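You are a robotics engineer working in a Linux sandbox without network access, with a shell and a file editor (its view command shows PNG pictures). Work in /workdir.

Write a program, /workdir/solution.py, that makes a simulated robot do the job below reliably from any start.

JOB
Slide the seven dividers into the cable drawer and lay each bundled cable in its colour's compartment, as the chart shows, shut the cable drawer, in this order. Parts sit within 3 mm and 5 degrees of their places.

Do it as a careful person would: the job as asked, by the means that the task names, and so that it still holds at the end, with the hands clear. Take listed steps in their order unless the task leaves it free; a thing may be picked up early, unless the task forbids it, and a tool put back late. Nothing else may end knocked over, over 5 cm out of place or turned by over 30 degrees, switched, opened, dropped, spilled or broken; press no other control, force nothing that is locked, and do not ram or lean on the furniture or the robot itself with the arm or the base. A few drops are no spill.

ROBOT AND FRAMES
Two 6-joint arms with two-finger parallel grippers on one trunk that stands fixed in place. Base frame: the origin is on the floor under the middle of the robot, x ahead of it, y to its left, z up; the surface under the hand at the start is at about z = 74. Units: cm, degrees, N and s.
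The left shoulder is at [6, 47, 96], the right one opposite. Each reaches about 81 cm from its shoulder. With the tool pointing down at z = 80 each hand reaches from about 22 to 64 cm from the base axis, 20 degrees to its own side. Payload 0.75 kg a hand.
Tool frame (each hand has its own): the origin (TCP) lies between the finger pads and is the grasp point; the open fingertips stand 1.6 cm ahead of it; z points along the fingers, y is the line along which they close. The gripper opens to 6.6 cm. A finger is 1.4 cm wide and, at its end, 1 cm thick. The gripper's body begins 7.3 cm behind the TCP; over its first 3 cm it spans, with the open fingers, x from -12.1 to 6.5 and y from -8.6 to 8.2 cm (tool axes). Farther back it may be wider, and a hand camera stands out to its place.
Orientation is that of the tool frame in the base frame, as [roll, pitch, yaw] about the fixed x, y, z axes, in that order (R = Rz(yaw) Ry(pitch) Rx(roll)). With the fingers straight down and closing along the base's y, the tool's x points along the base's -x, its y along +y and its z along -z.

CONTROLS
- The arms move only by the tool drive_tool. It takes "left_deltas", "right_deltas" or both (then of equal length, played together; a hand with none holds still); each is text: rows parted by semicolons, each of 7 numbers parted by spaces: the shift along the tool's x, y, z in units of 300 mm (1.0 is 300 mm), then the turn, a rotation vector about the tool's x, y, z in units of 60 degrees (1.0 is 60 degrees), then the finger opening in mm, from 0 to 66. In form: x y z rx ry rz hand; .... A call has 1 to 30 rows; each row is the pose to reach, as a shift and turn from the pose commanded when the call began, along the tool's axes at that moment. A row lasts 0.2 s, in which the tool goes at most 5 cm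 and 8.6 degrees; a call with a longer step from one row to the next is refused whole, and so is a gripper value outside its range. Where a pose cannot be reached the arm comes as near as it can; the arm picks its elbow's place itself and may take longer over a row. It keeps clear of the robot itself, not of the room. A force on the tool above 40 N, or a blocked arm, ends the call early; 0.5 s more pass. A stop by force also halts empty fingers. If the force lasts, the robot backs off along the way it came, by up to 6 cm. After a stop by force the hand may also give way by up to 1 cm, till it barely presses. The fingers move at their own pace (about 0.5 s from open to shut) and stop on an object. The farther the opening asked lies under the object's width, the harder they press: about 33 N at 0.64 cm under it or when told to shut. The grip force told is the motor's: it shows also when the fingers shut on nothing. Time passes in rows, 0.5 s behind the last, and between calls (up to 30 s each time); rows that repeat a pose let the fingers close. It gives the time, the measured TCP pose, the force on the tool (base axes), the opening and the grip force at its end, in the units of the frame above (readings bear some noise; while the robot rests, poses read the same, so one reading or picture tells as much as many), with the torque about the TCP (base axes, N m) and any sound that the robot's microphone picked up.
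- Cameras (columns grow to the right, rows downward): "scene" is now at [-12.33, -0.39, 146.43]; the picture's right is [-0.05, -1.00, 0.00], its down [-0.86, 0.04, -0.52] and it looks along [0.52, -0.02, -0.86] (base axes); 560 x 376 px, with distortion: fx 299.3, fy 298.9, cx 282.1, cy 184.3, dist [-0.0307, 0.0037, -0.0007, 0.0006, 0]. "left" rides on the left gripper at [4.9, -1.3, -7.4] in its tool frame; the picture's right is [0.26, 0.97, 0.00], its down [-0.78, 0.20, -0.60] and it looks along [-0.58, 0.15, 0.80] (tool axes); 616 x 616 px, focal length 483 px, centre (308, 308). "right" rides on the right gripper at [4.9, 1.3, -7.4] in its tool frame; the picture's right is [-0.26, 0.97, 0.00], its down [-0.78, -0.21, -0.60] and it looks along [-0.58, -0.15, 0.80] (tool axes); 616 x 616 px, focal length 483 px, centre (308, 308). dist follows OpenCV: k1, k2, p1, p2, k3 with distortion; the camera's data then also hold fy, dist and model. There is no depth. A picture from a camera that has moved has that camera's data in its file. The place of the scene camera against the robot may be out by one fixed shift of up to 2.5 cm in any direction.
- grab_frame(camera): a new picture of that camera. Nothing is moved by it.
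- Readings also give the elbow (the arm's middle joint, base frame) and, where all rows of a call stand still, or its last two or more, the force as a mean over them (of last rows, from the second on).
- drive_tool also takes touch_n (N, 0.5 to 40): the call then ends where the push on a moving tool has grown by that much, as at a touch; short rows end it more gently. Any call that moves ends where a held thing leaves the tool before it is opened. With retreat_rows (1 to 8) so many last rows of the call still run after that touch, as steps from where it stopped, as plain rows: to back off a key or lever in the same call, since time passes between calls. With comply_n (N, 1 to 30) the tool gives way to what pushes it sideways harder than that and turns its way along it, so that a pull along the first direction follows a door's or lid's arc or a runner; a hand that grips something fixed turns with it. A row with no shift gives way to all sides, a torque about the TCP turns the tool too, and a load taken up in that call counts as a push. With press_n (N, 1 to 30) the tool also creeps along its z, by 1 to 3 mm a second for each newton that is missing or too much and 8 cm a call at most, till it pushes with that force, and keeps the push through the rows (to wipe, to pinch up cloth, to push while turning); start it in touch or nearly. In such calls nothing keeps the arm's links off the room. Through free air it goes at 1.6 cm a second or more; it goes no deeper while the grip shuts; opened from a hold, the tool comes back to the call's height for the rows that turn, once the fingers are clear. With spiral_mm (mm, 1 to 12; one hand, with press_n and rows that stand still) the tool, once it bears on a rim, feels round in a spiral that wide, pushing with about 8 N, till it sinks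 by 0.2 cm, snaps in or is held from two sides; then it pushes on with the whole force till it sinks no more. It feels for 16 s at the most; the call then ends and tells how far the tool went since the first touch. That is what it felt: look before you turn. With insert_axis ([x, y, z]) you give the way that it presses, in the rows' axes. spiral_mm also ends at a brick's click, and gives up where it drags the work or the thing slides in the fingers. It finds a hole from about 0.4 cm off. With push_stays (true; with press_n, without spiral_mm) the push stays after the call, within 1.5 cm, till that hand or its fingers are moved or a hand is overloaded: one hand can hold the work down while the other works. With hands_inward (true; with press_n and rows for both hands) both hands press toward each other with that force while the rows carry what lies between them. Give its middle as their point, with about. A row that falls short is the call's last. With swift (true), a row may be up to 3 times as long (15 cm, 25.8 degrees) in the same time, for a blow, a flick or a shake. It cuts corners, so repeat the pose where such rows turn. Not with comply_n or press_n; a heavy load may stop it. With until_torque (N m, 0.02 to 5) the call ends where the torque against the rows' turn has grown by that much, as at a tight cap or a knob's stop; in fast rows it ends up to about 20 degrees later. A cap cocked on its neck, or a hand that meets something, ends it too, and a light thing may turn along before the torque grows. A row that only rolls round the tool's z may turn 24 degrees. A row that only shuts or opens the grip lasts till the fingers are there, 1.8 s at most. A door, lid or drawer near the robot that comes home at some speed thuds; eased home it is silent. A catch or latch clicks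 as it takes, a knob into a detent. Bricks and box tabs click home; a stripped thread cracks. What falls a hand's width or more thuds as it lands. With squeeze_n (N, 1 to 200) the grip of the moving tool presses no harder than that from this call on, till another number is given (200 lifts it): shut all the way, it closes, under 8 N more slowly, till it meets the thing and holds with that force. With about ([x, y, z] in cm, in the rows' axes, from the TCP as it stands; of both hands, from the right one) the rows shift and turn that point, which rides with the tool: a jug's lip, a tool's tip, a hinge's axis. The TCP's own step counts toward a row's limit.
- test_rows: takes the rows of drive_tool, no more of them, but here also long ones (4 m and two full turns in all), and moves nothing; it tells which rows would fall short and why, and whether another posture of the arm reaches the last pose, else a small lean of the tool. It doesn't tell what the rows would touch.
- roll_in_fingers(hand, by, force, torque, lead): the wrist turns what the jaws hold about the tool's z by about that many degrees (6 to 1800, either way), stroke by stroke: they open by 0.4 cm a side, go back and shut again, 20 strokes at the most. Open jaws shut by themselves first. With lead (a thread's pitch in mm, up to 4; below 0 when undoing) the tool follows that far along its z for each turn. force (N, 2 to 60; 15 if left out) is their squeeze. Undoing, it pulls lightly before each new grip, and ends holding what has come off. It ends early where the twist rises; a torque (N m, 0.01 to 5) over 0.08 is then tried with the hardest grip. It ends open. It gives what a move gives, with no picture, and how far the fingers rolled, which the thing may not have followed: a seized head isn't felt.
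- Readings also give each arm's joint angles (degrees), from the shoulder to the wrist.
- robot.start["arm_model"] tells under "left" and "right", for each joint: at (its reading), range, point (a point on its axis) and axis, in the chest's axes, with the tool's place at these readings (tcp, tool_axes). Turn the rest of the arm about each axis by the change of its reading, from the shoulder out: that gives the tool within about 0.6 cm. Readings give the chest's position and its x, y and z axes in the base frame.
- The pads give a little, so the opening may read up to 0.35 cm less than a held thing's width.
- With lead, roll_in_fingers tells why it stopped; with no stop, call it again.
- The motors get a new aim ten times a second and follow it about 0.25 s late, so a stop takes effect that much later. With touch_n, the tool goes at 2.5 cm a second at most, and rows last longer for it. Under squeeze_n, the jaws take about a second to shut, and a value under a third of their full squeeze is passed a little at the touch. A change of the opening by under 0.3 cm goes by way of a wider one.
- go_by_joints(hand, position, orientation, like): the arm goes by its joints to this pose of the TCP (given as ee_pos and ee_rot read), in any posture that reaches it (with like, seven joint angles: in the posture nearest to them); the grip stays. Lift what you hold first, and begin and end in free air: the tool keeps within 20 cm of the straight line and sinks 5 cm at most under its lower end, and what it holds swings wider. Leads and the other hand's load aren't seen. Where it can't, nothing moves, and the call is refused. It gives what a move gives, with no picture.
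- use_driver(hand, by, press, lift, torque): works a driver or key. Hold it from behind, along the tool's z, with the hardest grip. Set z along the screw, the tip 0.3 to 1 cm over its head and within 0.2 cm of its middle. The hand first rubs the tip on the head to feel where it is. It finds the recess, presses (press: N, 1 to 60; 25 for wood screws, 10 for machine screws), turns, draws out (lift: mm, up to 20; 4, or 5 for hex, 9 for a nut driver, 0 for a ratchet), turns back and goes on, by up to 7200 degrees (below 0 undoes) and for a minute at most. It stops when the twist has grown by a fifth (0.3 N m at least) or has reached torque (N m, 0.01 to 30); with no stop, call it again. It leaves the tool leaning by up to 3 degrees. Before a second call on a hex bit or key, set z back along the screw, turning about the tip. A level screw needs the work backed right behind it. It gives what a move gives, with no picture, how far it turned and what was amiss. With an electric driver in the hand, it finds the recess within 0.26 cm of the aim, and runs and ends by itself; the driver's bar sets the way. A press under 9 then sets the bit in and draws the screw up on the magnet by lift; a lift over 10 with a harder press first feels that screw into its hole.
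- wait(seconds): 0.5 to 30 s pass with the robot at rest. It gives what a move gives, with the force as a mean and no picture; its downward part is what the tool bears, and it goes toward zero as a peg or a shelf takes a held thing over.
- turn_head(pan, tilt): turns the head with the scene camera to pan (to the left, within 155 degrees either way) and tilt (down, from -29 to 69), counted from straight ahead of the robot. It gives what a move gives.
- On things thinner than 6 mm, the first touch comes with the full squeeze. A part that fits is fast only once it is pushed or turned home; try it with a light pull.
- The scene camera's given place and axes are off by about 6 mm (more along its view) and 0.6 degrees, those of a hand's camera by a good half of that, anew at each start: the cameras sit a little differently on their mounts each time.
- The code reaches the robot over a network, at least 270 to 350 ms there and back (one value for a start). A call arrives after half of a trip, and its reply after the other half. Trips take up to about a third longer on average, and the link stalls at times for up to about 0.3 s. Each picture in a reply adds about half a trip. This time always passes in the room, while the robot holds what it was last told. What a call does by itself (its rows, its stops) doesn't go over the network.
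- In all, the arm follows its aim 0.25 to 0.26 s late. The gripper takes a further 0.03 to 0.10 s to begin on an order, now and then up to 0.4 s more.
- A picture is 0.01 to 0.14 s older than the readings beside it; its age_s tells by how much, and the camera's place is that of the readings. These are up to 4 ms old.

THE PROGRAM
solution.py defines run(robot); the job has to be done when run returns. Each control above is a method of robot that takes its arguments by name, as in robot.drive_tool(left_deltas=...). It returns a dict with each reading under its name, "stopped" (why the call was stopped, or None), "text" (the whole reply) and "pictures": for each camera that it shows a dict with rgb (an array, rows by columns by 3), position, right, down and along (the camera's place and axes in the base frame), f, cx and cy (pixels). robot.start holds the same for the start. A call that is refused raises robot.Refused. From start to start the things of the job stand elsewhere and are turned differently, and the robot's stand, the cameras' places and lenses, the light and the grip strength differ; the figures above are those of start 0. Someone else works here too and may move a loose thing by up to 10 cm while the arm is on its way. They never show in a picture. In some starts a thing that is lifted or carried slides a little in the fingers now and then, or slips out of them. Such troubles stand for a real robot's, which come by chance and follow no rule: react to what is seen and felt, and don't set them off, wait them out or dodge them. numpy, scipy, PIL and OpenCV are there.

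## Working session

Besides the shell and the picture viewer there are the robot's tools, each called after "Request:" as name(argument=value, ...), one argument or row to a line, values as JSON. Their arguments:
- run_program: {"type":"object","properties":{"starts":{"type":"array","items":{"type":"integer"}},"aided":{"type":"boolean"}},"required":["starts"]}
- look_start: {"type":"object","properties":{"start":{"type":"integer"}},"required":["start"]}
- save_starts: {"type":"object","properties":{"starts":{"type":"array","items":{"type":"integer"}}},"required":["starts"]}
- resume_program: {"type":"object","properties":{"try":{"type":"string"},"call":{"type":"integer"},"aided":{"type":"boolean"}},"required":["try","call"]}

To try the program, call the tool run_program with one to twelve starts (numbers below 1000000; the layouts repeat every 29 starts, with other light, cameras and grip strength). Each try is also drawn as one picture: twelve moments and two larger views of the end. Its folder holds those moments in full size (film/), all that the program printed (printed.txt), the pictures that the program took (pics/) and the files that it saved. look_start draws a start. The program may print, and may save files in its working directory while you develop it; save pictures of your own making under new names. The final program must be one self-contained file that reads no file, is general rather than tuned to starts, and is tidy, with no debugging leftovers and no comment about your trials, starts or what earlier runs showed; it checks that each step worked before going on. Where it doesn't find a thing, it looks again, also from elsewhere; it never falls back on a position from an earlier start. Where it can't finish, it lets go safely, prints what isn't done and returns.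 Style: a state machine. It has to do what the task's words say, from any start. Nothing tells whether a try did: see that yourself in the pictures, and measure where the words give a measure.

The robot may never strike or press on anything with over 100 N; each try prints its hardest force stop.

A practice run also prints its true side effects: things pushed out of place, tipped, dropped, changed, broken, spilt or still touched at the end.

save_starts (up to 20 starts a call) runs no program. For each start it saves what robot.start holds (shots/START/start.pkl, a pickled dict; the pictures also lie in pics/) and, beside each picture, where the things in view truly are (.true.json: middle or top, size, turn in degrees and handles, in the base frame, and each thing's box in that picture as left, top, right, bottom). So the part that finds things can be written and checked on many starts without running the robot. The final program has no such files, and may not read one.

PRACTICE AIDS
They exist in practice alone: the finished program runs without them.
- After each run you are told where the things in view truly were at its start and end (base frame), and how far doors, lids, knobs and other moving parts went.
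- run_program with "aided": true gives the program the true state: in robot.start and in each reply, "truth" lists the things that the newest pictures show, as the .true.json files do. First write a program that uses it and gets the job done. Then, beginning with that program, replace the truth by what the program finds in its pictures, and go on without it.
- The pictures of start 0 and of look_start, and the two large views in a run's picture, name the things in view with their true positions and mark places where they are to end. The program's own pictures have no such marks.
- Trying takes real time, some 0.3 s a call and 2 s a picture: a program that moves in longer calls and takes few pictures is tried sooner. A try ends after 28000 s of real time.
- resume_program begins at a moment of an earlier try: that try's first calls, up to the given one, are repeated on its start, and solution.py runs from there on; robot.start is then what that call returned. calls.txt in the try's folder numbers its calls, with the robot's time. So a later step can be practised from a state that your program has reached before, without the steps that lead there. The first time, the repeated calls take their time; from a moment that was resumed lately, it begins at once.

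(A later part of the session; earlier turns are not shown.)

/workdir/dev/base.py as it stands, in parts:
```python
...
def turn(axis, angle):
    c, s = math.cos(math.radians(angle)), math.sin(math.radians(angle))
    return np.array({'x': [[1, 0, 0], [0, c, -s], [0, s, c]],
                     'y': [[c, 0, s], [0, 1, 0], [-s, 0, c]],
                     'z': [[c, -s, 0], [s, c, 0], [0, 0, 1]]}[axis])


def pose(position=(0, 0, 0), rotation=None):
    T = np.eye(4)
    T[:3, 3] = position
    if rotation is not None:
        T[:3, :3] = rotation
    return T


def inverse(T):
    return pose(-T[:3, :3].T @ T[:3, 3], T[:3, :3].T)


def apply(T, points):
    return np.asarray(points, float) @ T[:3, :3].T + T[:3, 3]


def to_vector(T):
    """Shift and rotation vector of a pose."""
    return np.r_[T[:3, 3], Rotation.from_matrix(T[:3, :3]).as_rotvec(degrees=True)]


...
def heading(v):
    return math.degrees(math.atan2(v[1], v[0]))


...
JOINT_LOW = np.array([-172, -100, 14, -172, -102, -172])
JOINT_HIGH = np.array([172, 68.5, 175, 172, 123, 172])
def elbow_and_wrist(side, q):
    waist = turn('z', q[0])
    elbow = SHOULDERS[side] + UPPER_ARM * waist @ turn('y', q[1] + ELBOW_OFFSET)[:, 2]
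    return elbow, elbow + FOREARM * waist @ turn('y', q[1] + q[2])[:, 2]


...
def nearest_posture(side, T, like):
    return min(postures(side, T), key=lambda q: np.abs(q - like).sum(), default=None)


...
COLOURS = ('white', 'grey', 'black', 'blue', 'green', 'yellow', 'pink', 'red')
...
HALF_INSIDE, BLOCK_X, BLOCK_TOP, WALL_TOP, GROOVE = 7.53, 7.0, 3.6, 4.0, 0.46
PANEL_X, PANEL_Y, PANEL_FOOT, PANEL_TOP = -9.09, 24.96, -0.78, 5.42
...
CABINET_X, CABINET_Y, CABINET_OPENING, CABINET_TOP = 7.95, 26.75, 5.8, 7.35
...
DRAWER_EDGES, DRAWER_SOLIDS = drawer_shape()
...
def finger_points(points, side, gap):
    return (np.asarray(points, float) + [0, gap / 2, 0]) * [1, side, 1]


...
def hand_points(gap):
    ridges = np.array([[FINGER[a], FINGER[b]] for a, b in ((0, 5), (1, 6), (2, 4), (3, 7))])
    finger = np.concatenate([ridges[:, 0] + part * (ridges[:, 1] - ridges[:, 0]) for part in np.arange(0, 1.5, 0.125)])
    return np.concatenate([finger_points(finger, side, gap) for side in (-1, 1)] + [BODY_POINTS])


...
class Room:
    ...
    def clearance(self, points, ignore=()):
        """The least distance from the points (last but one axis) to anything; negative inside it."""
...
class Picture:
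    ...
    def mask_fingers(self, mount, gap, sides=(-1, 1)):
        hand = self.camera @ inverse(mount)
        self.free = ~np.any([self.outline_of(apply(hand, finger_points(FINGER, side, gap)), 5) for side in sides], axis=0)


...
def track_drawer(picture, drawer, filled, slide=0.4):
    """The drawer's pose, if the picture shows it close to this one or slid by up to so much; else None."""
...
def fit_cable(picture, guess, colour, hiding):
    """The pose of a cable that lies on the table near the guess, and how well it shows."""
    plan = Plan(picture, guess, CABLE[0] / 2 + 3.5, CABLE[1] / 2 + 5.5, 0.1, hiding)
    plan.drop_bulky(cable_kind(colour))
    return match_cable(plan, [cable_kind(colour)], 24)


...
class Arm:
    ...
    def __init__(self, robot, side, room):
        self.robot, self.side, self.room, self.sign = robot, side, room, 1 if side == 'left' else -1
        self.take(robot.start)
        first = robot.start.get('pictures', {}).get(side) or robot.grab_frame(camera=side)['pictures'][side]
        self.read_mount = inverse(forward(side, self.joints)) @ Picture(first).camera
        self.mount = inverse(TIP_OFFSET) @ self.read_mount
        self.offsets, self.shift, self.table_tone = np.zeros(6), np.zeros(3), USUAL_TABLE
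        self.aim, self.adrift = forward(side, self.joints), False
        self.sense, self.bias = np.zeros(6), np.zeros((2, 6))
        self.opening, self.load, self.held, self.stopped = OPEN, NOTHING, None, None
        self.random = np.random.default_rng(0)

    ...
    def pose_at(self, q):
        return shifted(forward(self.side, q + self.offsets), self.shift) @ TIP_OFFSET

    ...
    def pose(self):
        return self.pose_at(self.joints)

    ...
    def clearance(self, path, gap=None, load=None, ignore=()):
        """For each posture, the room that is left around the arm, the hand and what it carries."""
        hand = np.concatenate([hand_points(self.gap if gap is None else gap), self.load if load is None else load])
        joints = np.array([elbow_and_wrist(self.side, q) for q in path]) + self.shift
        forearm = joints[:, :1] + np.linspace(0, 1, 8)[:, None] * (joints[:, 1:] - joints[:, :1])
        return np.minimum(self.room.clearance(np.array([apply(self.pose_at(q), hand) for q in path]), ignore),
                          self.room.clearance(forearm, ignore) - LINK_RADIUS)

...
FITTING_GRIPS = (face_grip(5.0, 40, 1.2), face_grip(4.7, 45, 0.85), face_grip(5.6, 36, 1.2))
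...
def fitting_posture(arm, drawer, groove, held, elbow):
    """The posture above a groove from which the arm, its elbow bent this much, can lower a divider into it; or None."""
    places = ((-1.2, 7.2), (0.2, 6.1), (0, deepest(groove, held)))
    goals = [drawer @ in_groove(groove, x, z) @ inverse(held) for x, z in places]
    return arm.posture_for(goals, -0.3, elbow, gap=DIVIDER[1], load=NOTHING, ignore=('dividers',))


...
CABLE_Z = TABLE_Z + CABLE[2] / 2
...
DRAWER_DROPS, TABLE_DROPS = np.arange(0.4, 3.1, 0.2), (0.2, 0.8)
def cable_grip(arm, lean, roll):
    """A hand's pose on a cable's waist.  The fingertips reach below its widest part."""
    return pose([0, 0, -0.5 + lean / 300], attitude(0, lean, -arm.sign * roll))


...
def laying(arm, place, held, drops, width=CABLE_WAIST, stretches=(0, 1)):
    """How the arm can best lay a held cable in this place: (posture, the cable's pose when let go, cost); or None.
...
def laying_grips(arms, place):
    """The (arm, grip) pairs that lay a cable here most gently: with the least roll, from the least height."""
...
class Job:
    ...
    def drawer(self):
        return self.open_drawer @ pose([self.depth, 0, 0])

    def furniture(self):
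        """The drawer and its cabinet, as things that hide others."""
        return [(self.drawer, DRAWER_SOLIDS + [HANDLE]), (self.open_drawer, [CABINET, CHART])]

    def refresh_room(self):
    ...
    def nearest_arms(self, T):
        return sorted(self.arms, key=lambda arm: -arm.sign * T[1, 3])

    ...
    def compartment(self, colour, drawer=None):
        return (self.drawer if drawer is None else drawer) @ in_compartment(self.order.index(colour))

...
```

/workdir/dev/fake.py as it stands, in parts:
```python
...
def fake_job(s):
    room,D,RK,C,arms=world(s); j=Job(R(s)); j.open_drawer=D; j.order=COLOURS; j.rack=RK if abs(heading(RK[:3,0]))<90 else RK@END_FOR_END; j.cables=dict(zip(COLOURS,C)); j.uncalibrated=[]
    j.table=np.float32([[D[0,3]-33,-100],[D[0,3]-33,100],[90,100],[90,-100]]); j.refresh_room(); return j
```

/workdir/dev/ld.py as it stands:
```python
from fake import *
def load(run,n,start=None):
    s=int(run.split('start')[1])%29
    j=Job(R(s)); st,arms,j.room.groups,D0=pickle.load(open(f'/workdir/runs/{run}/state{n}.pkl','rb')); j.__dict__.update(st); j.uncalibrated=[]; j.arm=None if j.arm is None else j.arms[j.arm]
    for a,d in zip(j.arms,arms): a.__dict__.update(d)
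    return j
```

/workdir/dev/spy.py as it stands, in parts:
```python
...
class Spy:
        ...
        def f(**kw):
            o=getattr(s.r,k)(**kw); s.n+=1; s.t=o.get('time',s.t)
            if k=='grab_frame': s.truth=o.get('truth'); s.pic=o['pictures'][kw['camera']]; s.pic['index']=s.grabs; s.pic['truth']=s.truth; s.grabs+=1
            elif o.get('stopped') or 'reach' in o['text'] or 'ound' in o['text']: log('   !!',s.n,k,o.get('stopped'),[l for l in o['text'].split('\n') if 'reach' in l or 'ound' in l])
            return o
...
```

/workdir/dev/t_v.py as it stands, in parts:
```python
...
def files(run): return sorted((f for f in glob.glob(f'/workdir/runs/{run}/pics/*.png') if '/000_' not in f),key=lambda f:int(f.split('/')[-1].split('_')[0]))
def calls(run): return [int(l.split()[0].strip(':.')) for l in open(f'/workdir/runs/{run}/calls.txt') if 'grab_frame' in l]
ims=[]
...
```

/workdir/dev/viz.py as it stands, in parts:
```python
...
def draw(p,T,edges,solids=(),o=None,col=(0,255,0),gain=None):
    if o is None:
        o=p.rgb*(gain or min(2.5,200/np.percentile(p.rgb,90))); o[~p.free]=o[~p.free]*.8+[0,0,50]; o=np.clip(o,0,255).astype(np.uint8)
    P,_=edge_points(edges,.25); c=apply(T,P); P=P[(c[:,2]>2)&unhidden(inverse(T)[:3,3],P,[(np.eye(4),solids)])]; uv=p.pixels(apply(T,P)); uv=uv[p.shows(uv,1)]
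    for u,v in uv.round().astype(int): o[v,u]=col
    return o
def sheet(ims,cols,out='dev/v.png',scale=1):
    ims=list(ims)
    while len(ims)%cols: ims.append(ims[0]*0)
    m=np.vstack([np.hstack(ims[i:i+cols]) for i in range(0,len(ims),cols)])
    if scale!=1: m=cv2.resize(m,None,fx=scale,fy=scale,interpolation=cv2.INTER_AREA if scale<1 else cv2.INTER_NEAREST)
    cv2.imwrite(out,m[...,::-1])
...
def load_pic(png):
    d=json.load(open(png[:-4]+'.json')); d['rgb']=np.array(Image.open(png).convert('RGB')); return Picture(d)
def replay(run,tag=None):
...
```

View /workdir/dev/v.png

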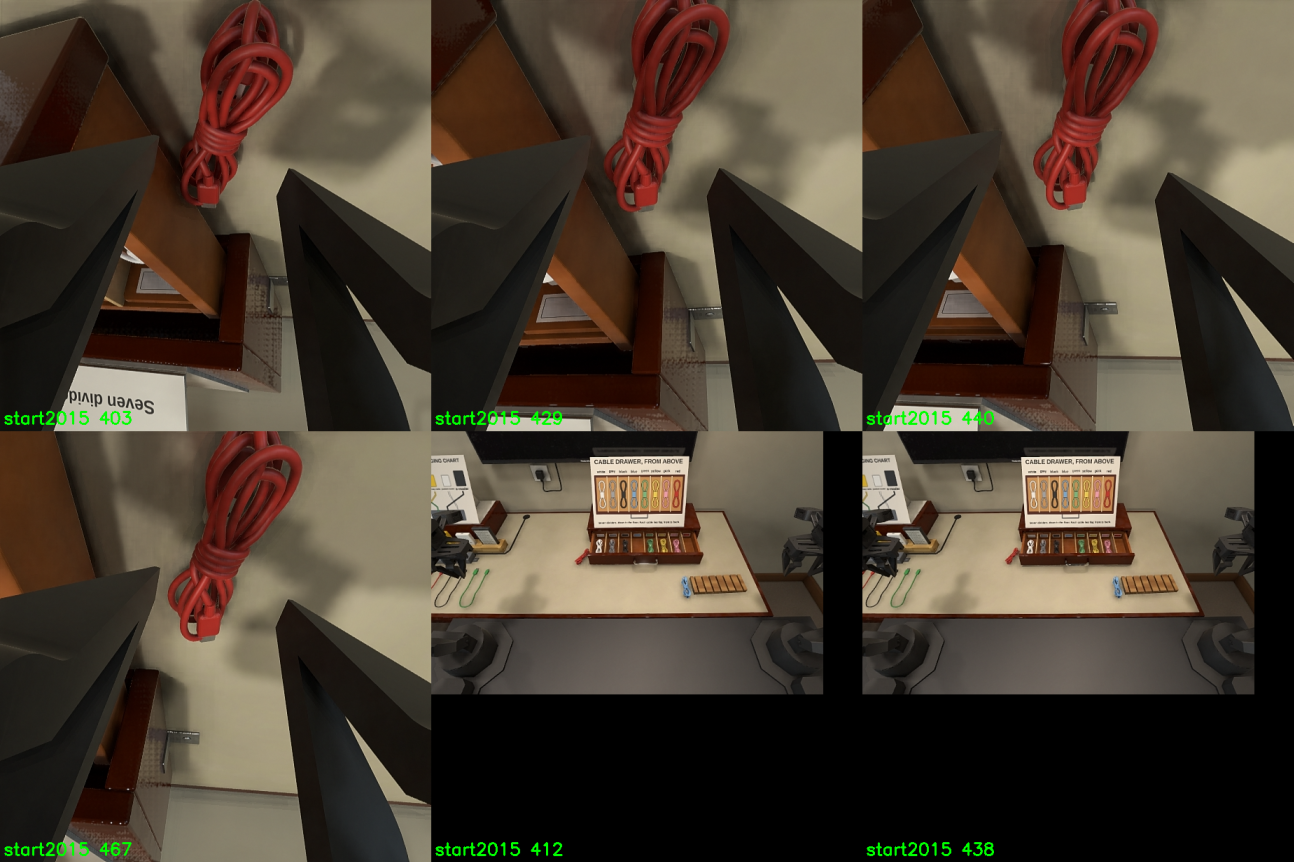

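```bash
cd /workdir && cat dev/viz.py | head -60; cat dev/fake.py; sed -n 1,60p src/d_vision.py; cat src/e_drawer.py | sed -n 40,82p
```

```text
from base import *
def draw(p,T,edges,solids=(),o=None,col=(0,255,0),gain=None):
    if o is None:
        o=p.rgb*(gain or min(2.5,200/np.percentile(p.rgb,90))); o[~p.free]=o[~p.free]*.8+[0,0,50]; o=np.clip(o,0,255).astype(np.uint8)
    P,_=edge_points(edges,.25); c=apply(T,P); P=P[(c[:,2]>2)&unhidden(inverse(T)[:3,3],P,[(np.eye(4),solids)])]; uv=p.pixels(apply(T,P)); uv=uv[p.shows(uv,1)]
    for u,v in uv.round().astype(int): o[v,u]=col
    return o
def sheet(ims,cols,out='dev/v.png',scale=1):
    ims=list(ims)
    while len(ims)%cols: ims.append(ims[0]*0)
    m=np.vstack([np.hstack(ims[i:i+cols]) for i in range(0,len(ims),cols)])
    if scale!=1: m=cv2.resize(m,None,fx=scale,fy=scale,interpolation=cv2.INTER_AREA if scale<1 else cv2.INTER_NEAREST)
    cv2.imwrite(out,m[...,::-1])
def hand_read(last,side): return pose(last[side+'_ee_pos'],Rotation.from_euler('xyz',last[side+'_ee_rot'],degrees=True).as_matrix())@pose([0,0,1.6])
def q_read(last,side): return np.array(last[side+'_joint angles'])[[0,1,3,4,5,6]]*JOINT_SIGNS[side]
np.set_printoptions(precision=2,suppress=True,linewidth=170)
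import pickle, glob, json, base
from PIL import Image
def load_pic(png):
    d=json.load(open(png[:-4]+'.json')); d['rgb']=np.array(Image.open(png).convert('RGB')); return Picture(d)
def replay(run,tag=None):
    files=sorted((f for f in glob.glob(f'/workdir/runs/{run}/pics/*.png') if '/000_' not in f),key=lambda f:int(f.split('/')[-1].split('_')[0])); f=open(f'/workdir/runs/{run}/dump.pkl','rb')
    def fat(x):
        if isinstance(x,tuple) and len(x)==2 and isinstance(x[0],str):
            if x[0]=='PICS': return [fat(p) for p in x[1]]
            if x[0]=='GRID': return getattr(base,x[1]) if x[1] else None
            if x[0]=='PIC':
                d=dict(x[1]); p=load_pic(files[d['index']]); sh=d.pop('shape'); d['free']=np.unpackbits(d['free'])[:sh[0]*sh[1]].reshape(sh).astype(bool); p.__dict__.update(d); p.file=files[d['index']]; return p
        return x
    while True:
        try: t,a,k=pickle.load(f)
        except EOFError: return
        if tag is None or t==tag: yield t,[fat(x) for x in a],{n:fat(x) for n,x in k.items()}
PAL=dict(table=(200,190,160),lining=(200,100,30),wood=(140,110,60),case=(70,20,10),neutral=(255,255,255),blue=(0,80,255),green=(0,200,0),yellow=(255,255,0),pink=(255,120,220),red=(255,0,0))
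def kinds(plan):
    o=np.array([PAL[k] for k in TONES],np.uint8)[plan.kinds]; o[~plan.known]=0; return o.transpose(1,0,2)[::-1,::-1].copy()
from viz import *
from lay import truth,things
import pickle
base.log=lambda *a:0
base.dump=lambda *a,**k:0
class R:
    def __init__(s,n): s.start=pickle.load(open(f'/workdir/shots/{n}/start.pkl','rb'))
def world(s,dividers=True):
    t=truth(s); d=things(t,'cable drawer')[0]['centre']; D=pose([d[0]+1.8,d[1],FLOOR_Z]); r=things(t,'divider')
    room=Room(); room.put('table',np.eye(4),[TABLE]); room.put('stand',np.eye(4),STAND); room.put('drawer',D,drawer_shape()[1]+[HANDLE,CABINET,CHART])
    RK=pose(np.mean([x['centre'] for x in r],0),turn('z',r[0]['yaw']+90)); room.put('rack',RK,[RACK_BLOCK])
    if dividers: room.put('dividers',D,divider_solids(range(7)))
    C=[pose([*c['centre'][:2],CABLE_Z],turn('z',c['yaw'])) for c in things(t,'bundled cable')]
    for i,c in enumerate(C): room.put(i,c,[CABLE_BOX])
    rb=R(s); return room,D,RK,C,[Arm(rb,x,room) for x in ('left','right')]
def fake_job(s):
    room,D,RK,C,arms=world(s); j=Job(R(s)); j.open_drawer=D; j.order=COLOURS; j.rack=RK if abs(heading(RK[:3,0]))<90 else RK@END_FOR_END; j.cables=dict(zip(COLOURS,C)); j.uncalibrated=[]
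    j.table=np.float32([[D[0,3]-33,-100],[D[0,3]-33,100],[90,100],[90,-100]]); j.refresh_room(); return j
# ------------------------------------------------------------------ pictures and model fitting

USUAL_TABLE = np.array([5.1, 0.05, -0.18])


class Picture:
    """A picture without distortion.

    `camera` is its pose, `table` the tone that the table has in it; `free` is False where fingers hide the view."""

    def __init__(self, data):
        rgb = np.ascontiguousarray(data['rgb'])
        self.f, self.centre = float(data['f']), np.float32([data['cx'], data['cy']]) - 0.5
        if 'dist' in data:
            K = np.array([[self.f, 0, self.centre[0]], [0, data['fy'], self.centre[1]], [0, 0, 1]])
            square = np.array([[self.f, 0, self.centre[0]], [0, self.f, self.centre[1]], [0, 0, 1]])
            rgb = cv2.undistort(rgb, K, np.array(data['dist'], float), None, square)
        self.rgb = cv2.GaussianBlur(rgb.astype(np.float32), (0, 0), 0.6)
        axes = np.array([data['right'], data['down'], data['along']]).T
        self.camera = pose(data['position'], Rotation.from_matrix(axes).as_matrix())
        self.free, self.table = np.ones(rgb.shape[:2], bool), USUAL_TABLE

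    def pixels(self, points):
        """Where points given in the camera's frame fall."""
        return self.centre + self.f * points[..., :2] / np.maximum(points[..., 2:], 0.1)

    def project(self, points):
        return self.pixels(apply(inverse(self.camera), points))

    def shows(self, pixels, margin=4):
        (rows, columns), u, v = self.free.shape, pixels[..., 0], pixels[..., 1]
        inside = (u > margin) & (u < columns - 1 - margin) & (v > margin) & (v < rows - 1 - margin)
        return inside & self.free[(v * inside).astype(int), (u * inside).astype(int)]

    def on_level(self, pixels, z):
        """The points at height z that these pixels look at."""
        rays = np.concatenate([(pixels - self.centre) / self.f, np.ones_like(pixels[..., :1])], -1)
        rays = rays @ self.camera[:3, :3].T
        return self.camera[:3, 3] + rays * (z - self.camera[2, 3]) / np.minimum(rays[..., 2:], -0.02)

    def outline_of(self, points, margin=0):
        """The pixels that a convex thing covers, given points on its edges."""
        covered, seen = np.zeros(self.free.shape, np.uint8), apply(inverse(self.camera), points)
        if (seen[:, 2] > 1).any():
            cv2.fillConvexPoly(covered, cv2.convexHull(self.pixels(seen[seen[:, 2] > 1]).round().astype(np.int32)), 1)
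        return cv2.dilate(covered, np.ones((2 * margin + 1,) * 2, np.uint8)) > 0

    def mask(self, T, solids, margin=5):
        for solid in solids:
            self.free &= ~self.outline_of(apply(T, box_points(solid, 1.0)), margin)

    def mask_fingers(self, mount, gap, sides=(-1, 1)):
        hand = self.camera @ inverse(mount)
        self.free = ~np.any([self.outline_of(apply(hand, finger_points(FINGER, side, gap)), 5) for side in sides], axis=0)


def sample(image, pixels):
    pixels = np.asarray(pixels, np.float32)
    grid = pixels.reshape(len(pixels), -1, 2)
    values = cv2.remap(image, grid, None, cv2.INTER_LINEAR, borderMode=cv2.BORDER_REPLICATE)
        size = np.linalg.norm(np.ptp(expected, axis=0))
        if np.abs(quad - quad.mean(0) - expected + expected.mean(0)).max() < 0.2 * size:
            matches.append((corners, quad, (quad - expected).mean(0), size))
    groups = [[m for m in matches if np.linalg.norm(m[2] - seed[2]) < 0.6 * seed[3]] for seed in matches]
    group = max(groups, key=len, default=[])
    if not group:
        return None
    points, pixels = (np.repeat(np.concatenate([m[k] for m in group]), 2, axis=0) for k in (0, 1))
    normals, T = np.tile(np.eye(2), (len(points) // 2, 1)), guess
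    for noise in (40, 6, 2):
        T = adjust(picture, T, points, pixels, normals, guess, np.diag([0.01] * 3 + [0.1] * 3), noise)[0]
    return T


def fit_drawer(picture, guess, order):
    """Fit of the open drawer in a hand's picture, from a rough guess; or None."""
    edges, hiding, spread = DRAWER_EDGES, [(np.eye(4), DRAWER_SOLIDS + [CABINET_ROOF])], [5, 5, 5, 4, 4, 4]
    start = pose_from_labels(picture, guess, order)
    if start is None:
        return None
    labels = Fit(picture, start, LABEL_RIMS, hiding, spread, (6, 3, 2), guess)
    row = pose([LABEL_X, 0, LABEL_Z])
    tilts = [labels.T @ row @ pose(rotation=turn('y', tilt)) @ inverse(row) for tilt in (0, -2, 2, -4, 4)]
    fit = max((Fit(picture, T, edges, hiding, spread, (5, 3, 2), guess) for T in tilts), key=lambda f: f.count)
    return fit if labels.share > 0.55 and labels.count >= 30 and fit.share > 0.45 else None


def track_drawer(picture, drawer, filled, slide=0.4):
    """The drawer's pose, if the picture shows it close to this one or slid by up to so much; else None."""
    edges, eye = np.concatenate([DRAWER_EDGES, GROOVE_RIMS]), apply(inverse(drawer), picture.camera[:3, 3])
    for y in map(groove_y, filled):
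        far_side = y + np.sign(y - eye[1]) * (DIVIDER[1] / 2 - 0.02)
        edges = np.concatenate([edges, [[[x, far_side, DIVIDER[2] - 0.03] for x in (-BLOCK_X, BLOCK_X)]]])
    guess = inverse(picture.camera) @ drawer
    poses = guess @ pose_grid(span(slide, 0.1), span(0.3, 0.1), span(0.2, 0.2), [0], [0], [0])
    seeds, hiding = [guess, *poses[np.argsort(-outline_scores(picture, poses, edges))[:4]]], DRAWER_SOLIDS + divider_solids(filled)
    fit = max((Fit(picture, seed, edges, [(np.eye(4), hiding), (inverse(seed) @ guess, [CABINET_ROOF])],
                   [slide, 0.1, 0.1, 0.15, 0.15, 0.15], (6, 3, 2), guess) for seed in seeds), key=lambda f: f.count)
    log('  track', to_vector(inverse(guess) @ fit.T), fit.count, round(fit.share, 2))  #dbg
    off = apply(inverse(guess) @ fit.T, eye * [0, 1, 0]) - eye * [0, 1, 0]
    return picture.camera @ fit.T if fit.count > 50 and fit.share > 0.62 and (np.abs(off) < [slide + 0.2, 0.6, 0.6]).all() else None
```

```bash
cd /workdir && cat > dev/t_g.py <<'EOF'
import sys; sys.path.insert(0,'dev')
from ld import *
run='043_start2015'
F=sorted((f for f in glob.glob(f'/workdir/runs/{run}/pics/*.png') if '/000_' not in f),key=lambda f:int(f.split('/')[-1].split('_')[0]))
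C=[int(l.split()[0]) for l in open(f'/workdir/runs/{run}/calls.txt') if 'grab_frame' in l]
ims=[]
for n,st,lean,op,guess in ((403,406,25,3.7,(52.6,20.7,-30)),(429,432,15,3.7,(53.8,21.3,-30)),(440,443,15,4.8,(54.1,22.2,-24))):
    job=load(run,st); arm=job.arms[0]
    p=load_pic(F[C.index(n)])
    q=nearest_posture('left',p.camera@inverse(arm.read_mount),arm.joints)
    hit=arm.pose.copy()
    p.camera=arm.pose_at(q)@arm.mount; p.table=arm.table_tone; p.mask_fingers(arm.mount,op)
    cable,score=fit_cable(p,pose([*guess[:2],CABLE_Z],turn('z',guess[2])),'red',job.furniture())
    d=track_drawer(p,job.drawer,job.filled,0.4)
    print(n,'cable',cable[:3,3],heading(cable[:3,0]),'drawer off',None if d is None else to_vector(inverse(job.drawer)@d))
    goal=cable@cable_grip(arm,lean,0)
    for name,T in (('goal',goal),('stopped',hit)):
        P=apply(T,hand_points(op)); c=job.room.clearance(P[:,None],('table','red')); i=c.argmin()
        print('   ',name,T[:3,3],'clear',c.min(),'at',hand_points(op)[i],'in drawer',apply(inverse(job.drawer),P[i]))
    ims.append(draw(p,inverse(p.camera)@job.drawer,DRAWER_EDGES,DRAWER_SOLIDS))
sheet(ims,3,'dev/v.png',0.8)
EOF
python3 dev/t_g.py
```

```text
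403 cable [53.48 20.42 75.15] -28.999999999999996 drawer off [ 0.22  0.05  0.12 -0.04  0.04  0.16]
    goal [53.48 20.42 74.73] clear 0.2743873764229594 at [-2.16 -3.11 -4.5 ] in drawer [-4.52 25.05  3.92]
    stopped [54.38 19.88 76.  ] clear 0.03218122201093898 at [-1.61 -2.78 -3.  ] in drawer [-3.44 24.81  3.62]
429 cable [54.11 21.24 75.15] -29.999999999999996 drawer off [0.22 0.01 0.1  0.1  0.08 0.25]
    goal [54.11 21.24 74.7 ] clear 0.6743544212998938 at [-2.16 -3.11 -4.5 ] in drawer [-3.19 25.45  3.8 ]
    stopped [55.09 20.64 75.95] clear 0.4353532100907041 at [-1.88 -2.94 -3.75] in drawer [-2.29 25.1   4.29]
440 cable [54.6  22.09 75.15] -24.000000000000004 drawer off None
    goal [54.6  22.09 74.7 ] clear 0.8462479708679765 at [ 1.99 -5.78 -7.5 ] in drawer [-7.82 25.78  5.63]
    stopped [55.45 21.29 75.95] clear 0.5148248581675766 at [-1.88 -3.49 -3.75] in drawer [-1.91 25.2   4.3 ]
```

View /workdir/dev/v.png

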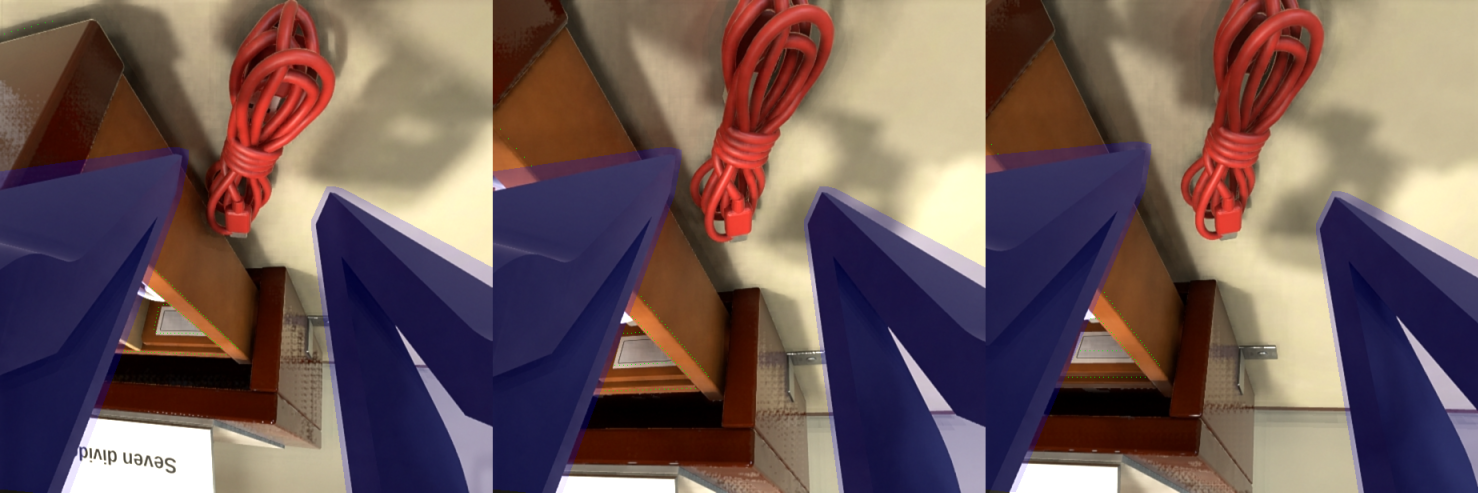

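```bash
cd /workdir && cat > dev/t_g.py <<'EOF'
import sys; sys.path.insert(0,'dev')
from ld import *
run='043_start2015'
for st,op in ((406,3.7),(432,3.7),(443,4.8)):
    job=load(run,st); arm=job.arms[0]
    D=job.drawer@pose([0.2,0,0])
    for nm,c in (('panel inner corner',[-HALF_INSIDE,PANEL_Y,PANEL_TOP]),('panel outer corner',[PANEL_X,PANEL_Y,PANEL_TOP]),('cabinet',[CABINET_X,CABINET_Y,CABINET_TOP])):
        print(st,nm,apply(inverse(arm.pose)@D,np.array(c,float)),'half gap',op/2)
    print('   joints',arm.joints,'force',arm.force, 'limits',JOINT_LOW,JOINT_HIGH)
    e=elbow_and_wrist('left',arm.joints); print('   elbow wrist',np.array(e)+arm.shift)
k=0
for t,a,_ in replay(run,'follow'):
    side,path,start,end,sense,bias,touching,finished,aim=a
    err=end-path[-1]
    if side=='left' and touching and np.abs(err).max()>1.2: print(len(path),'goal',path[-1],'err',err,finished)
EOF
python3 dev/t_g.py | tail -32
```

```text
406 panel inner corner [ 0.66 -4.56 -6.18] half gap 1.85
406 panel outer corner [ 1.87 -5.32 -6.8 ] half gap 1.85
406 cabinet [-11.48   4.56  -2.18] half gap 1.85
   joints [-29.05  37.56  96.72  -0.14  19.38  -2.6 ] force [-4.3  2.3 11.6] limits [-172 -100   14 -172 -102 -172] [172.   68.5 175.  172.  123.  172. ]
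   elbow wrist [[ 27.44  35.07 116.3 ]
 [ 46.22  24.65  95.35]]
432 panel inner corner [ 1.89 -5.59 -6.08] half gap 1.85
432 panel outer corner [ 3.18 -6.37 -6.48] half gap 1.85
432 cabinet [-10.64   3.7   -4.27] half gap 1.85
   joints [-27.84  41.42  85.53  -0.61  36.85  -0.32] force [-5.5  1.7 12.9] limits [-172 -100   14 -172 -102 -172] [172.   68.5 175.  172.  123.  172. ]
   elbow wrist [[ 28.83  34.89 114.7 ]
 [ 50.03  23.69  96.67]]
443 panel inner corner [ 2.39 -5.99 -6.24] half gap 2.4
443 panel outer corner [ 3.74 -6.64 -6.66] half gap 2.4
443 cabinet [-10.89   2.13  -4.17] half gap 2.4
   joints [-27.56  41.36  85.7    1.72  36.58  -6.92] force [-4.2  1.4 11.9] limits [-172 -100   14 -172 -102 -172] [172.   68.5 175.  172.  123.  172. ]
   elbow wrist [[ 28.86  35.01 114.73]
 [ 50.09  23.93  96.65]]
3 goal [ -6.83  20.86 131.09  17.3   15.   -34.67] err [ 0.06 -0.08  0.24 -3.33 -0.52  2.63] True
```

```bash
cd /workdir && cat src/h_dividers.py | sed -n 1,135p; cat dev/ed.py; cat dev/mk.sh dev/build.sh dev/final.sh
```

```text
# ------------------------------------------------------------------ handling dividers

def face_grip(from_end, lean, depth):
    """A hand's pose on a divider's faces: over its top edge, leaning back over its near end."""
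    return pose([from_end - DIVIDER[0] / 2, 0, DIVIDER[2] / 2 - depth], attitude(0, lean))


def cross_grips(divider):
    """Poses of the hand astride a divider that lies or leans, with the fingertips just above its lower edge."""
    along = divider[:3, 0]
    aside = np.cross([0, 0, 1], along) / np.hypot(*along[:2])
    level_frame = pose(rotation=divider[:3, :3].T @ np.c_[along, aside, np.cross(along, aside)])
    height = 0.5 - abs(level_frame[2, 2]) * DIVIDER[2] / 2
    places = itertools.product((8, 0, 20, 32), (-3, -1.5, -5.3, 0)) if abs(level_frame[2, 2]) < 0.8 else ()
    return [level_frame @ pose([x, 0, height], attitude(0, lean)) for lean, x in places]


FITTING_GRIPS = (face_grip(5.0, 40, 1.2), face_grip(4.7, 45, 0.85), face_grip(5.6, 36, 1.2))
REACHING_GRIPS = (face_grip(3.8, 49, 0.85), face_grip(3.0, 54, 0.85))
PLAIN_GRIPS = [face_grip(3.5, lean, depth) for depth in (1.2, 0.7) for lean in (28, 18, 38, 8)]
DIVIDER_FEET = np.array([[-1, 0, -1], [1, 0, -1]]) * DIVIDER / 2
STAND_OFF = pose([0, 0, -2.3])
STRAIGHT_UP = np.array([[0, 0, 1.4], [0, 0, 5]])
END_FOR_END = pose(rotation=turn('z', 180))
FLIPS = [np.eye(4)] + [pose(rotation=turn(axis, 180)) for axis in 'zxy']

WIDE_SEARCH = pose_grid(span(1.2, 0.3), span(1.2, 0.3), span(1.2, 0.3), [0], span(3, 3), span(3, 3))
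CLOSE_SEARCH = pose_grid([0], span(0.7, 0.05), span(0.2, 0.2), span(2, 2), [0], span(2, 1))
HELD_SEARCH = pose_grid(span(0.5, 0.1), [0], span(0.5, 0.1), span(1.5, 0.75), span(6, 1.5), [0])
ROLLED_SEARCH = pose_grid(span(0.8, 0.4), [0], span(1.2, 0.2), span(32, 4), span(9, 3), [0])
SLIPPED_SEARCH = pose_grid(span(1.6, 0.2), [0], span(1.6, 0.2), span(1.5, 1.5), span(26, 2), [0])


def width_in(grip):
    """How wide a divider is between the fingers of this grip."""
    return np.abs(grip[:3, 1]) @ DIVIDER


def opening_for(grip):
    return width_in(grip) + 1.4


def in_groove(groove, x=0.0, z=0.0):
    """A divider's pose in the drawer's frame, with its far end a trifle low."""
    return pose([x, groove_y(groove), z + DIVIDER[2] / 2], turn('y', 0.6))


def deepest(groove, held):
    """How near to the floor a divider that is held so gets before the hand meets the drawer's front."""
    front = Room()
    front.put('front', np.eye(4), [FRONT_PANEL, HANDLE])
    hand = apply(inverse(held), hand_points(DIVIDER[1]))
    return next((z for z in np.arange(0, 1.6, 0.1) if front.clearance(apply(in_groove(groove, 0, z), hand)) > -0.2), 1.6)


def fitting_posture(arm, drawer, groove, held, elbow):
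    """The posture above a groove from which the arm, its elbow bent this much, can lower a divider into it; or None."""
    places = ((-1.2, 7.2), (0.2, 6.1), (0, deepest(groove, held)))
    goals = [drawer @ in_groove(groove, x, z) @ inverse(held) for x, z in places]
    return arm.posture_for(goals, -0.3, elbow, gap=DIVIDER[1], load=NOTHING, ignore=('dividers',))


def suits_fitting(held):
    """Whether a divider that is held so leaves the camera a good view of its groove."""
    hand = inverse(held)
    return any(abs(hand[0, 3] - grip[0, 3]) < 1.0 and abs(hand[2, 3] - 0.95) < 0.75 and
               np.linalg.norm(to_vector(held @ grip)[3:]) < 8 for grip in FITTING_GRIPS + REACHING_GRIPS)


def crowded(arm, divider, grip, ignore=()):
    """Whether something else stands between the open fingers of this grip."""
    jaw = np.linspace([0, -0.5, 0], [0, 0.5, 0], 20) * opening_for(grip) - [0, 0, 1]
    return arm.room.clearance(apply(divider @ grip, jaw), ('stray', 'given', *COLOURS, *ignore)) < 0


def taking_posture(arm, divider, grip, way=(), ignore=()):
    """The posture from which the arm can look at a divider, take it with this grip and go this way with it; or None."""
    goals = [divider @ grip @ STAND_OFF, divider @ grip, *(shifted(divider @ grip, shift) for shift in way)]
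    if crowded(arm, divider, grip, ['rack']):
        return None
    return arm.posture_for(goals, 0.2, gap=opening_for(grip), load=NOTHING, ignore=ignore)


def side_view(arm, divider, attempt=0):
    """A posture from which the hand's camera sees a divider's face: its left one, or the upper one if it is tilted."""
    side = -1 if divider[2, 1] < -0.2 else 1
    angles = itertools.product(np.roll([30, 20, 10], -attempt), np.roll([35, 25, 50, 65], -2 * attempt))
    attitudes = [divider[:3, :3] @ attitude(-11 * arm.sign - side * swing, lean) for lean, swing in angles]
    return arm.viewpoint(apply(divider, [-1, 0, 0]), attitudes)


def sight_divider(arm, guess, search, spread):
    divider, fit = fit_divider(arm.look(), guess, search, spread)
    log('  take', arm.robot.n, to_vector(inverse(guess) @ divider), fit.count, round(fit.share, 2), 'true', true_offset(arm, divider))  #dbg
    if fit.count < 100 or fit.share < 0.5:
        raise Setback('no divider is where it was expected')
    return divider


def pinch(arm, divider, grip):
    """Line up on a divider by sight and close on its faces.  Returns its pose in the hand."""
    arm.settle(divider @ grip @ STAND_OFF, 0.45, 2)
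    divider = sight_divider(arm, divider, CLOSE_SEARCH, [0.05, 1, 0.1, 1, 0.2, 1.5])
    arm.move(divider @ grip @ STAND_OFF, divider @ grip, step=0.6)
    arm.settle(divider @ grip, 0.2, 2)
    log('   hand', to_vector(inverse(divider @ grip) @ arm.pose))  #dbg
    arm.grip(SHUT)
    return from_vector(to_vector(inverse(arm.pose) @ divider @ grip) * [1, 0, 1, 0, 1, 0]) @ inverse(grip)


def straddle(arm, divider, grip):
    """Feel for what a divider lies on and close on its edges, which may tip it up.  Returns its pose in the hand."""
    arm.move(divider @ grip, step=0.6, touching=True)
    arm.move(shifted(divider @ grip, [0, 0, -1.1]), step=0.2, touching=True)
    log('   hand', to_vector(inverse(divider @ grip) @ arm.pose), arm.force)  #dbg
    arm.move(arm.pose, touching=True)
    arm.grip(SHUT)
    held = pose(to_vector(inverse(arm.pose) @ divider @ grip)[:3] * [1, 0, 1]) @ inverse(grip)
    if arm.gap < width_in(grip) - 0.6:
        slope = np.degrees(np.arccos([abs(grip[2, 1]), max(arm.gap - 0.3, 0) / DIVIDER[2]]))
        rise = np.diff(np.sin(np.radians(slope)))[0] * DIVIDER[2] / 2
        tipping = np.sign(divider[2, 1] * divider[2, 2]) * (slope[1] - slope[0])
        held = pose(rise * arm.pose[2, :3]) @ held @ pose(rotation=turn('x', -tipping))
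    return held


def keep_higher(arm, held):
    """Slide up along two dividers that stand face to face in the fingers, and close on the one that stands higher."""
    divider = arm.pose @ held
    arm.grip(arm.gap + 0.6)
    arm.move(shifted(arm.pose, [0, 0, RACK_Z + DIVIDER[2] / 2 + 0.3 - arm.pose[2, 3]]), step=0.3, touching=True)
    arm.grip(SHUT)
    return inverse(arm.pose) @ divider


def sub(p,a,b):
    p='/workdir/src/'+p+'.py'; s=open(p).read(); assert s.count(a)>=1,(p,a); open(p,'w').write(s.replace(a,b))
def block(p,a,b,new):
    p='/workdir/src/'+p+'.py'; s=open(p).read(); i=s.index(a); j=len(s) if b is None else s.index(b,i); open(p,'w').write(s[:i]+new+s[j:])
#!/bin/sh
cd /workdir && cat src/*.py > dev/base.py
#!/bin/sh
cd /workdir && cat src/*.py > dev/base.py && cat dev/base.py dev/spy.py "$@" > solution.py && python3 -m py_compile solution.py && (python3 -m pyflakes solution.py 2>/dev/null | grep -v redefinition; true)
#!/bin/sh
# tidy build: the sources without the lines that are marked for development
cd /workdir && cat src/*.py | grep -v '#dbg$' | python3 -c "
import sys,re
s=sys.stdin.read(); s=re.sub(r'\n{4,}','\n\n\n',s).rstrip()+'\n'; open('solution.py','w').write(s)" && python3 -m py_compile solution.py && (python3 -m pyflakes solution.py 2>/dev/null; true)
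```

```bash
cd /workdir && cat > dev/t_g.py <<'EOF'
import sys,time; sys.path.insert(0,'dev')
from ld import *
old=base.hand_points
BASE=np.array([[x,y,-6.1] for x in (-1.5,0.3,2.0) for y in (3.4,4.2)])
def new(gap): return np.concatenate([old(gap)]+[finger_points(BASE,s,gap) for s in (-1,1)])
for s in (0,3,4,11):
    res=[]
    for f in (old,new):
        base.hand_points=f
        j=fake_job(s); j.filled=list(range(7)); j.slots=[]; j.cables={}; j.refresh_room(); r=[]
        for c in COLOURS:
            g=laying_grips(j.nearest_arms(j.compartment(c)),j.compartment(c))
            r.append((len(g),round(laying(g[0][0],j.compartment(c),inverse(g[0][1]),DRAWER_DROPS)[2],1)) if g else None)
        j.filled=[]; j.refresh_room()
        r.append([sum(fitting_posture(a,j.drawer,k,inverse(g),42) is not None for a in j.arms for g in FITTING_GRIPS) for k in range(7)])
        print(s,r,flush=True)
EOF
time python3 dev/t_g.py
```

```text
0 [(3, np.float64(1.0)), (3, np.float64(1.0)), (2, np.float64(1.4)), (3, np.float64(1.2)), (3, np.float64(1.0)), (3, np.float64(1.0)), (3, np.float64(1.0)), (3, np.float64(1.0)), [3, 3, 3, 3, 3, 3, 3]]
0 [(3, np.float64(1.0)), (3, np.float64(1.0)), (2, np.float64(1.4)), (3, np.float64(1.2)), (3, np.float64(1.0)), (3, np.float64(1.0)), (3, np.float64(1.0)), (3, np.float64(1.0)), [3, 3, 3, 3, 3, 3, 3]]
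3 [(3, np.float64(1.0)), (3, np.float64(1.0)), (3, np.float64(1.0)), (3, np.float64(1.0)), (3, np.float64(1.6)), (4, np.float64(3.0)), (2, np.float64(1.4)), (3, np.float64(1.0)), [3, 3, 3, 3, 1, 1, 3]]
3 [(3, np.float64(1.0)), (3, np.float64(1.0)), (3, np.float64(1.0)), (3, np.float64(1.0)), (3, np.float64(1.6)), (4, np.float64(3.0)), (2, np.float64(1.4)), (3, np.float64(1.0)), [3, 3, 3, 3, 1, 1, 3]]
4 [(3, np.float64(1.2)), (3, np.float64(2.0)), (3, np.float64(2.5)), (3, np.float64(1.2)), (3, np.float64(1.0)), (3, np.float64(1.0)), (3, np.float64(1.0)), (3, np.float64(1.0)), [3, 0, 3, 3, 3, 3, 3]]
4 [(3, np.float64(1.2)), (3, np.float64(2.0)), (3, np.float64(2.5)), (3, np.float64(1.2)), (3, np.float64(1.0)), (3, np.float64(1.0)), (3, np.float64(1.0)), (3, np.float64(1.0)), [3, 0, 3, 3, 3, 3, 3]]
11 [(3, np.float64(1.0)), (3, np.float64(1.0)), (3, np.float64(1.0)), (3, np.float64(1.0)), (3, np.float64(1.0)), (3, np.float64(1.2)), (2, np.float64(1.4)), (3, np.float64(1.0)), [3, 3, 3, 3, 3, 4, 3]]
11 [(3, np.float64(1.0)), (3, np.float64(1.0)), (3, np.float64(1.0)), (3, np.float64(1.0)), (3, np.float64(1.0)), (3, np.float64(1.2)), (2, np.float64(1.4)), (3, np.float64(1.0)), [3, 3, 3, 3, 3, 4, 3]]
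real	0m54.360s
user	0m54.285s
sys	0m0.151s
```

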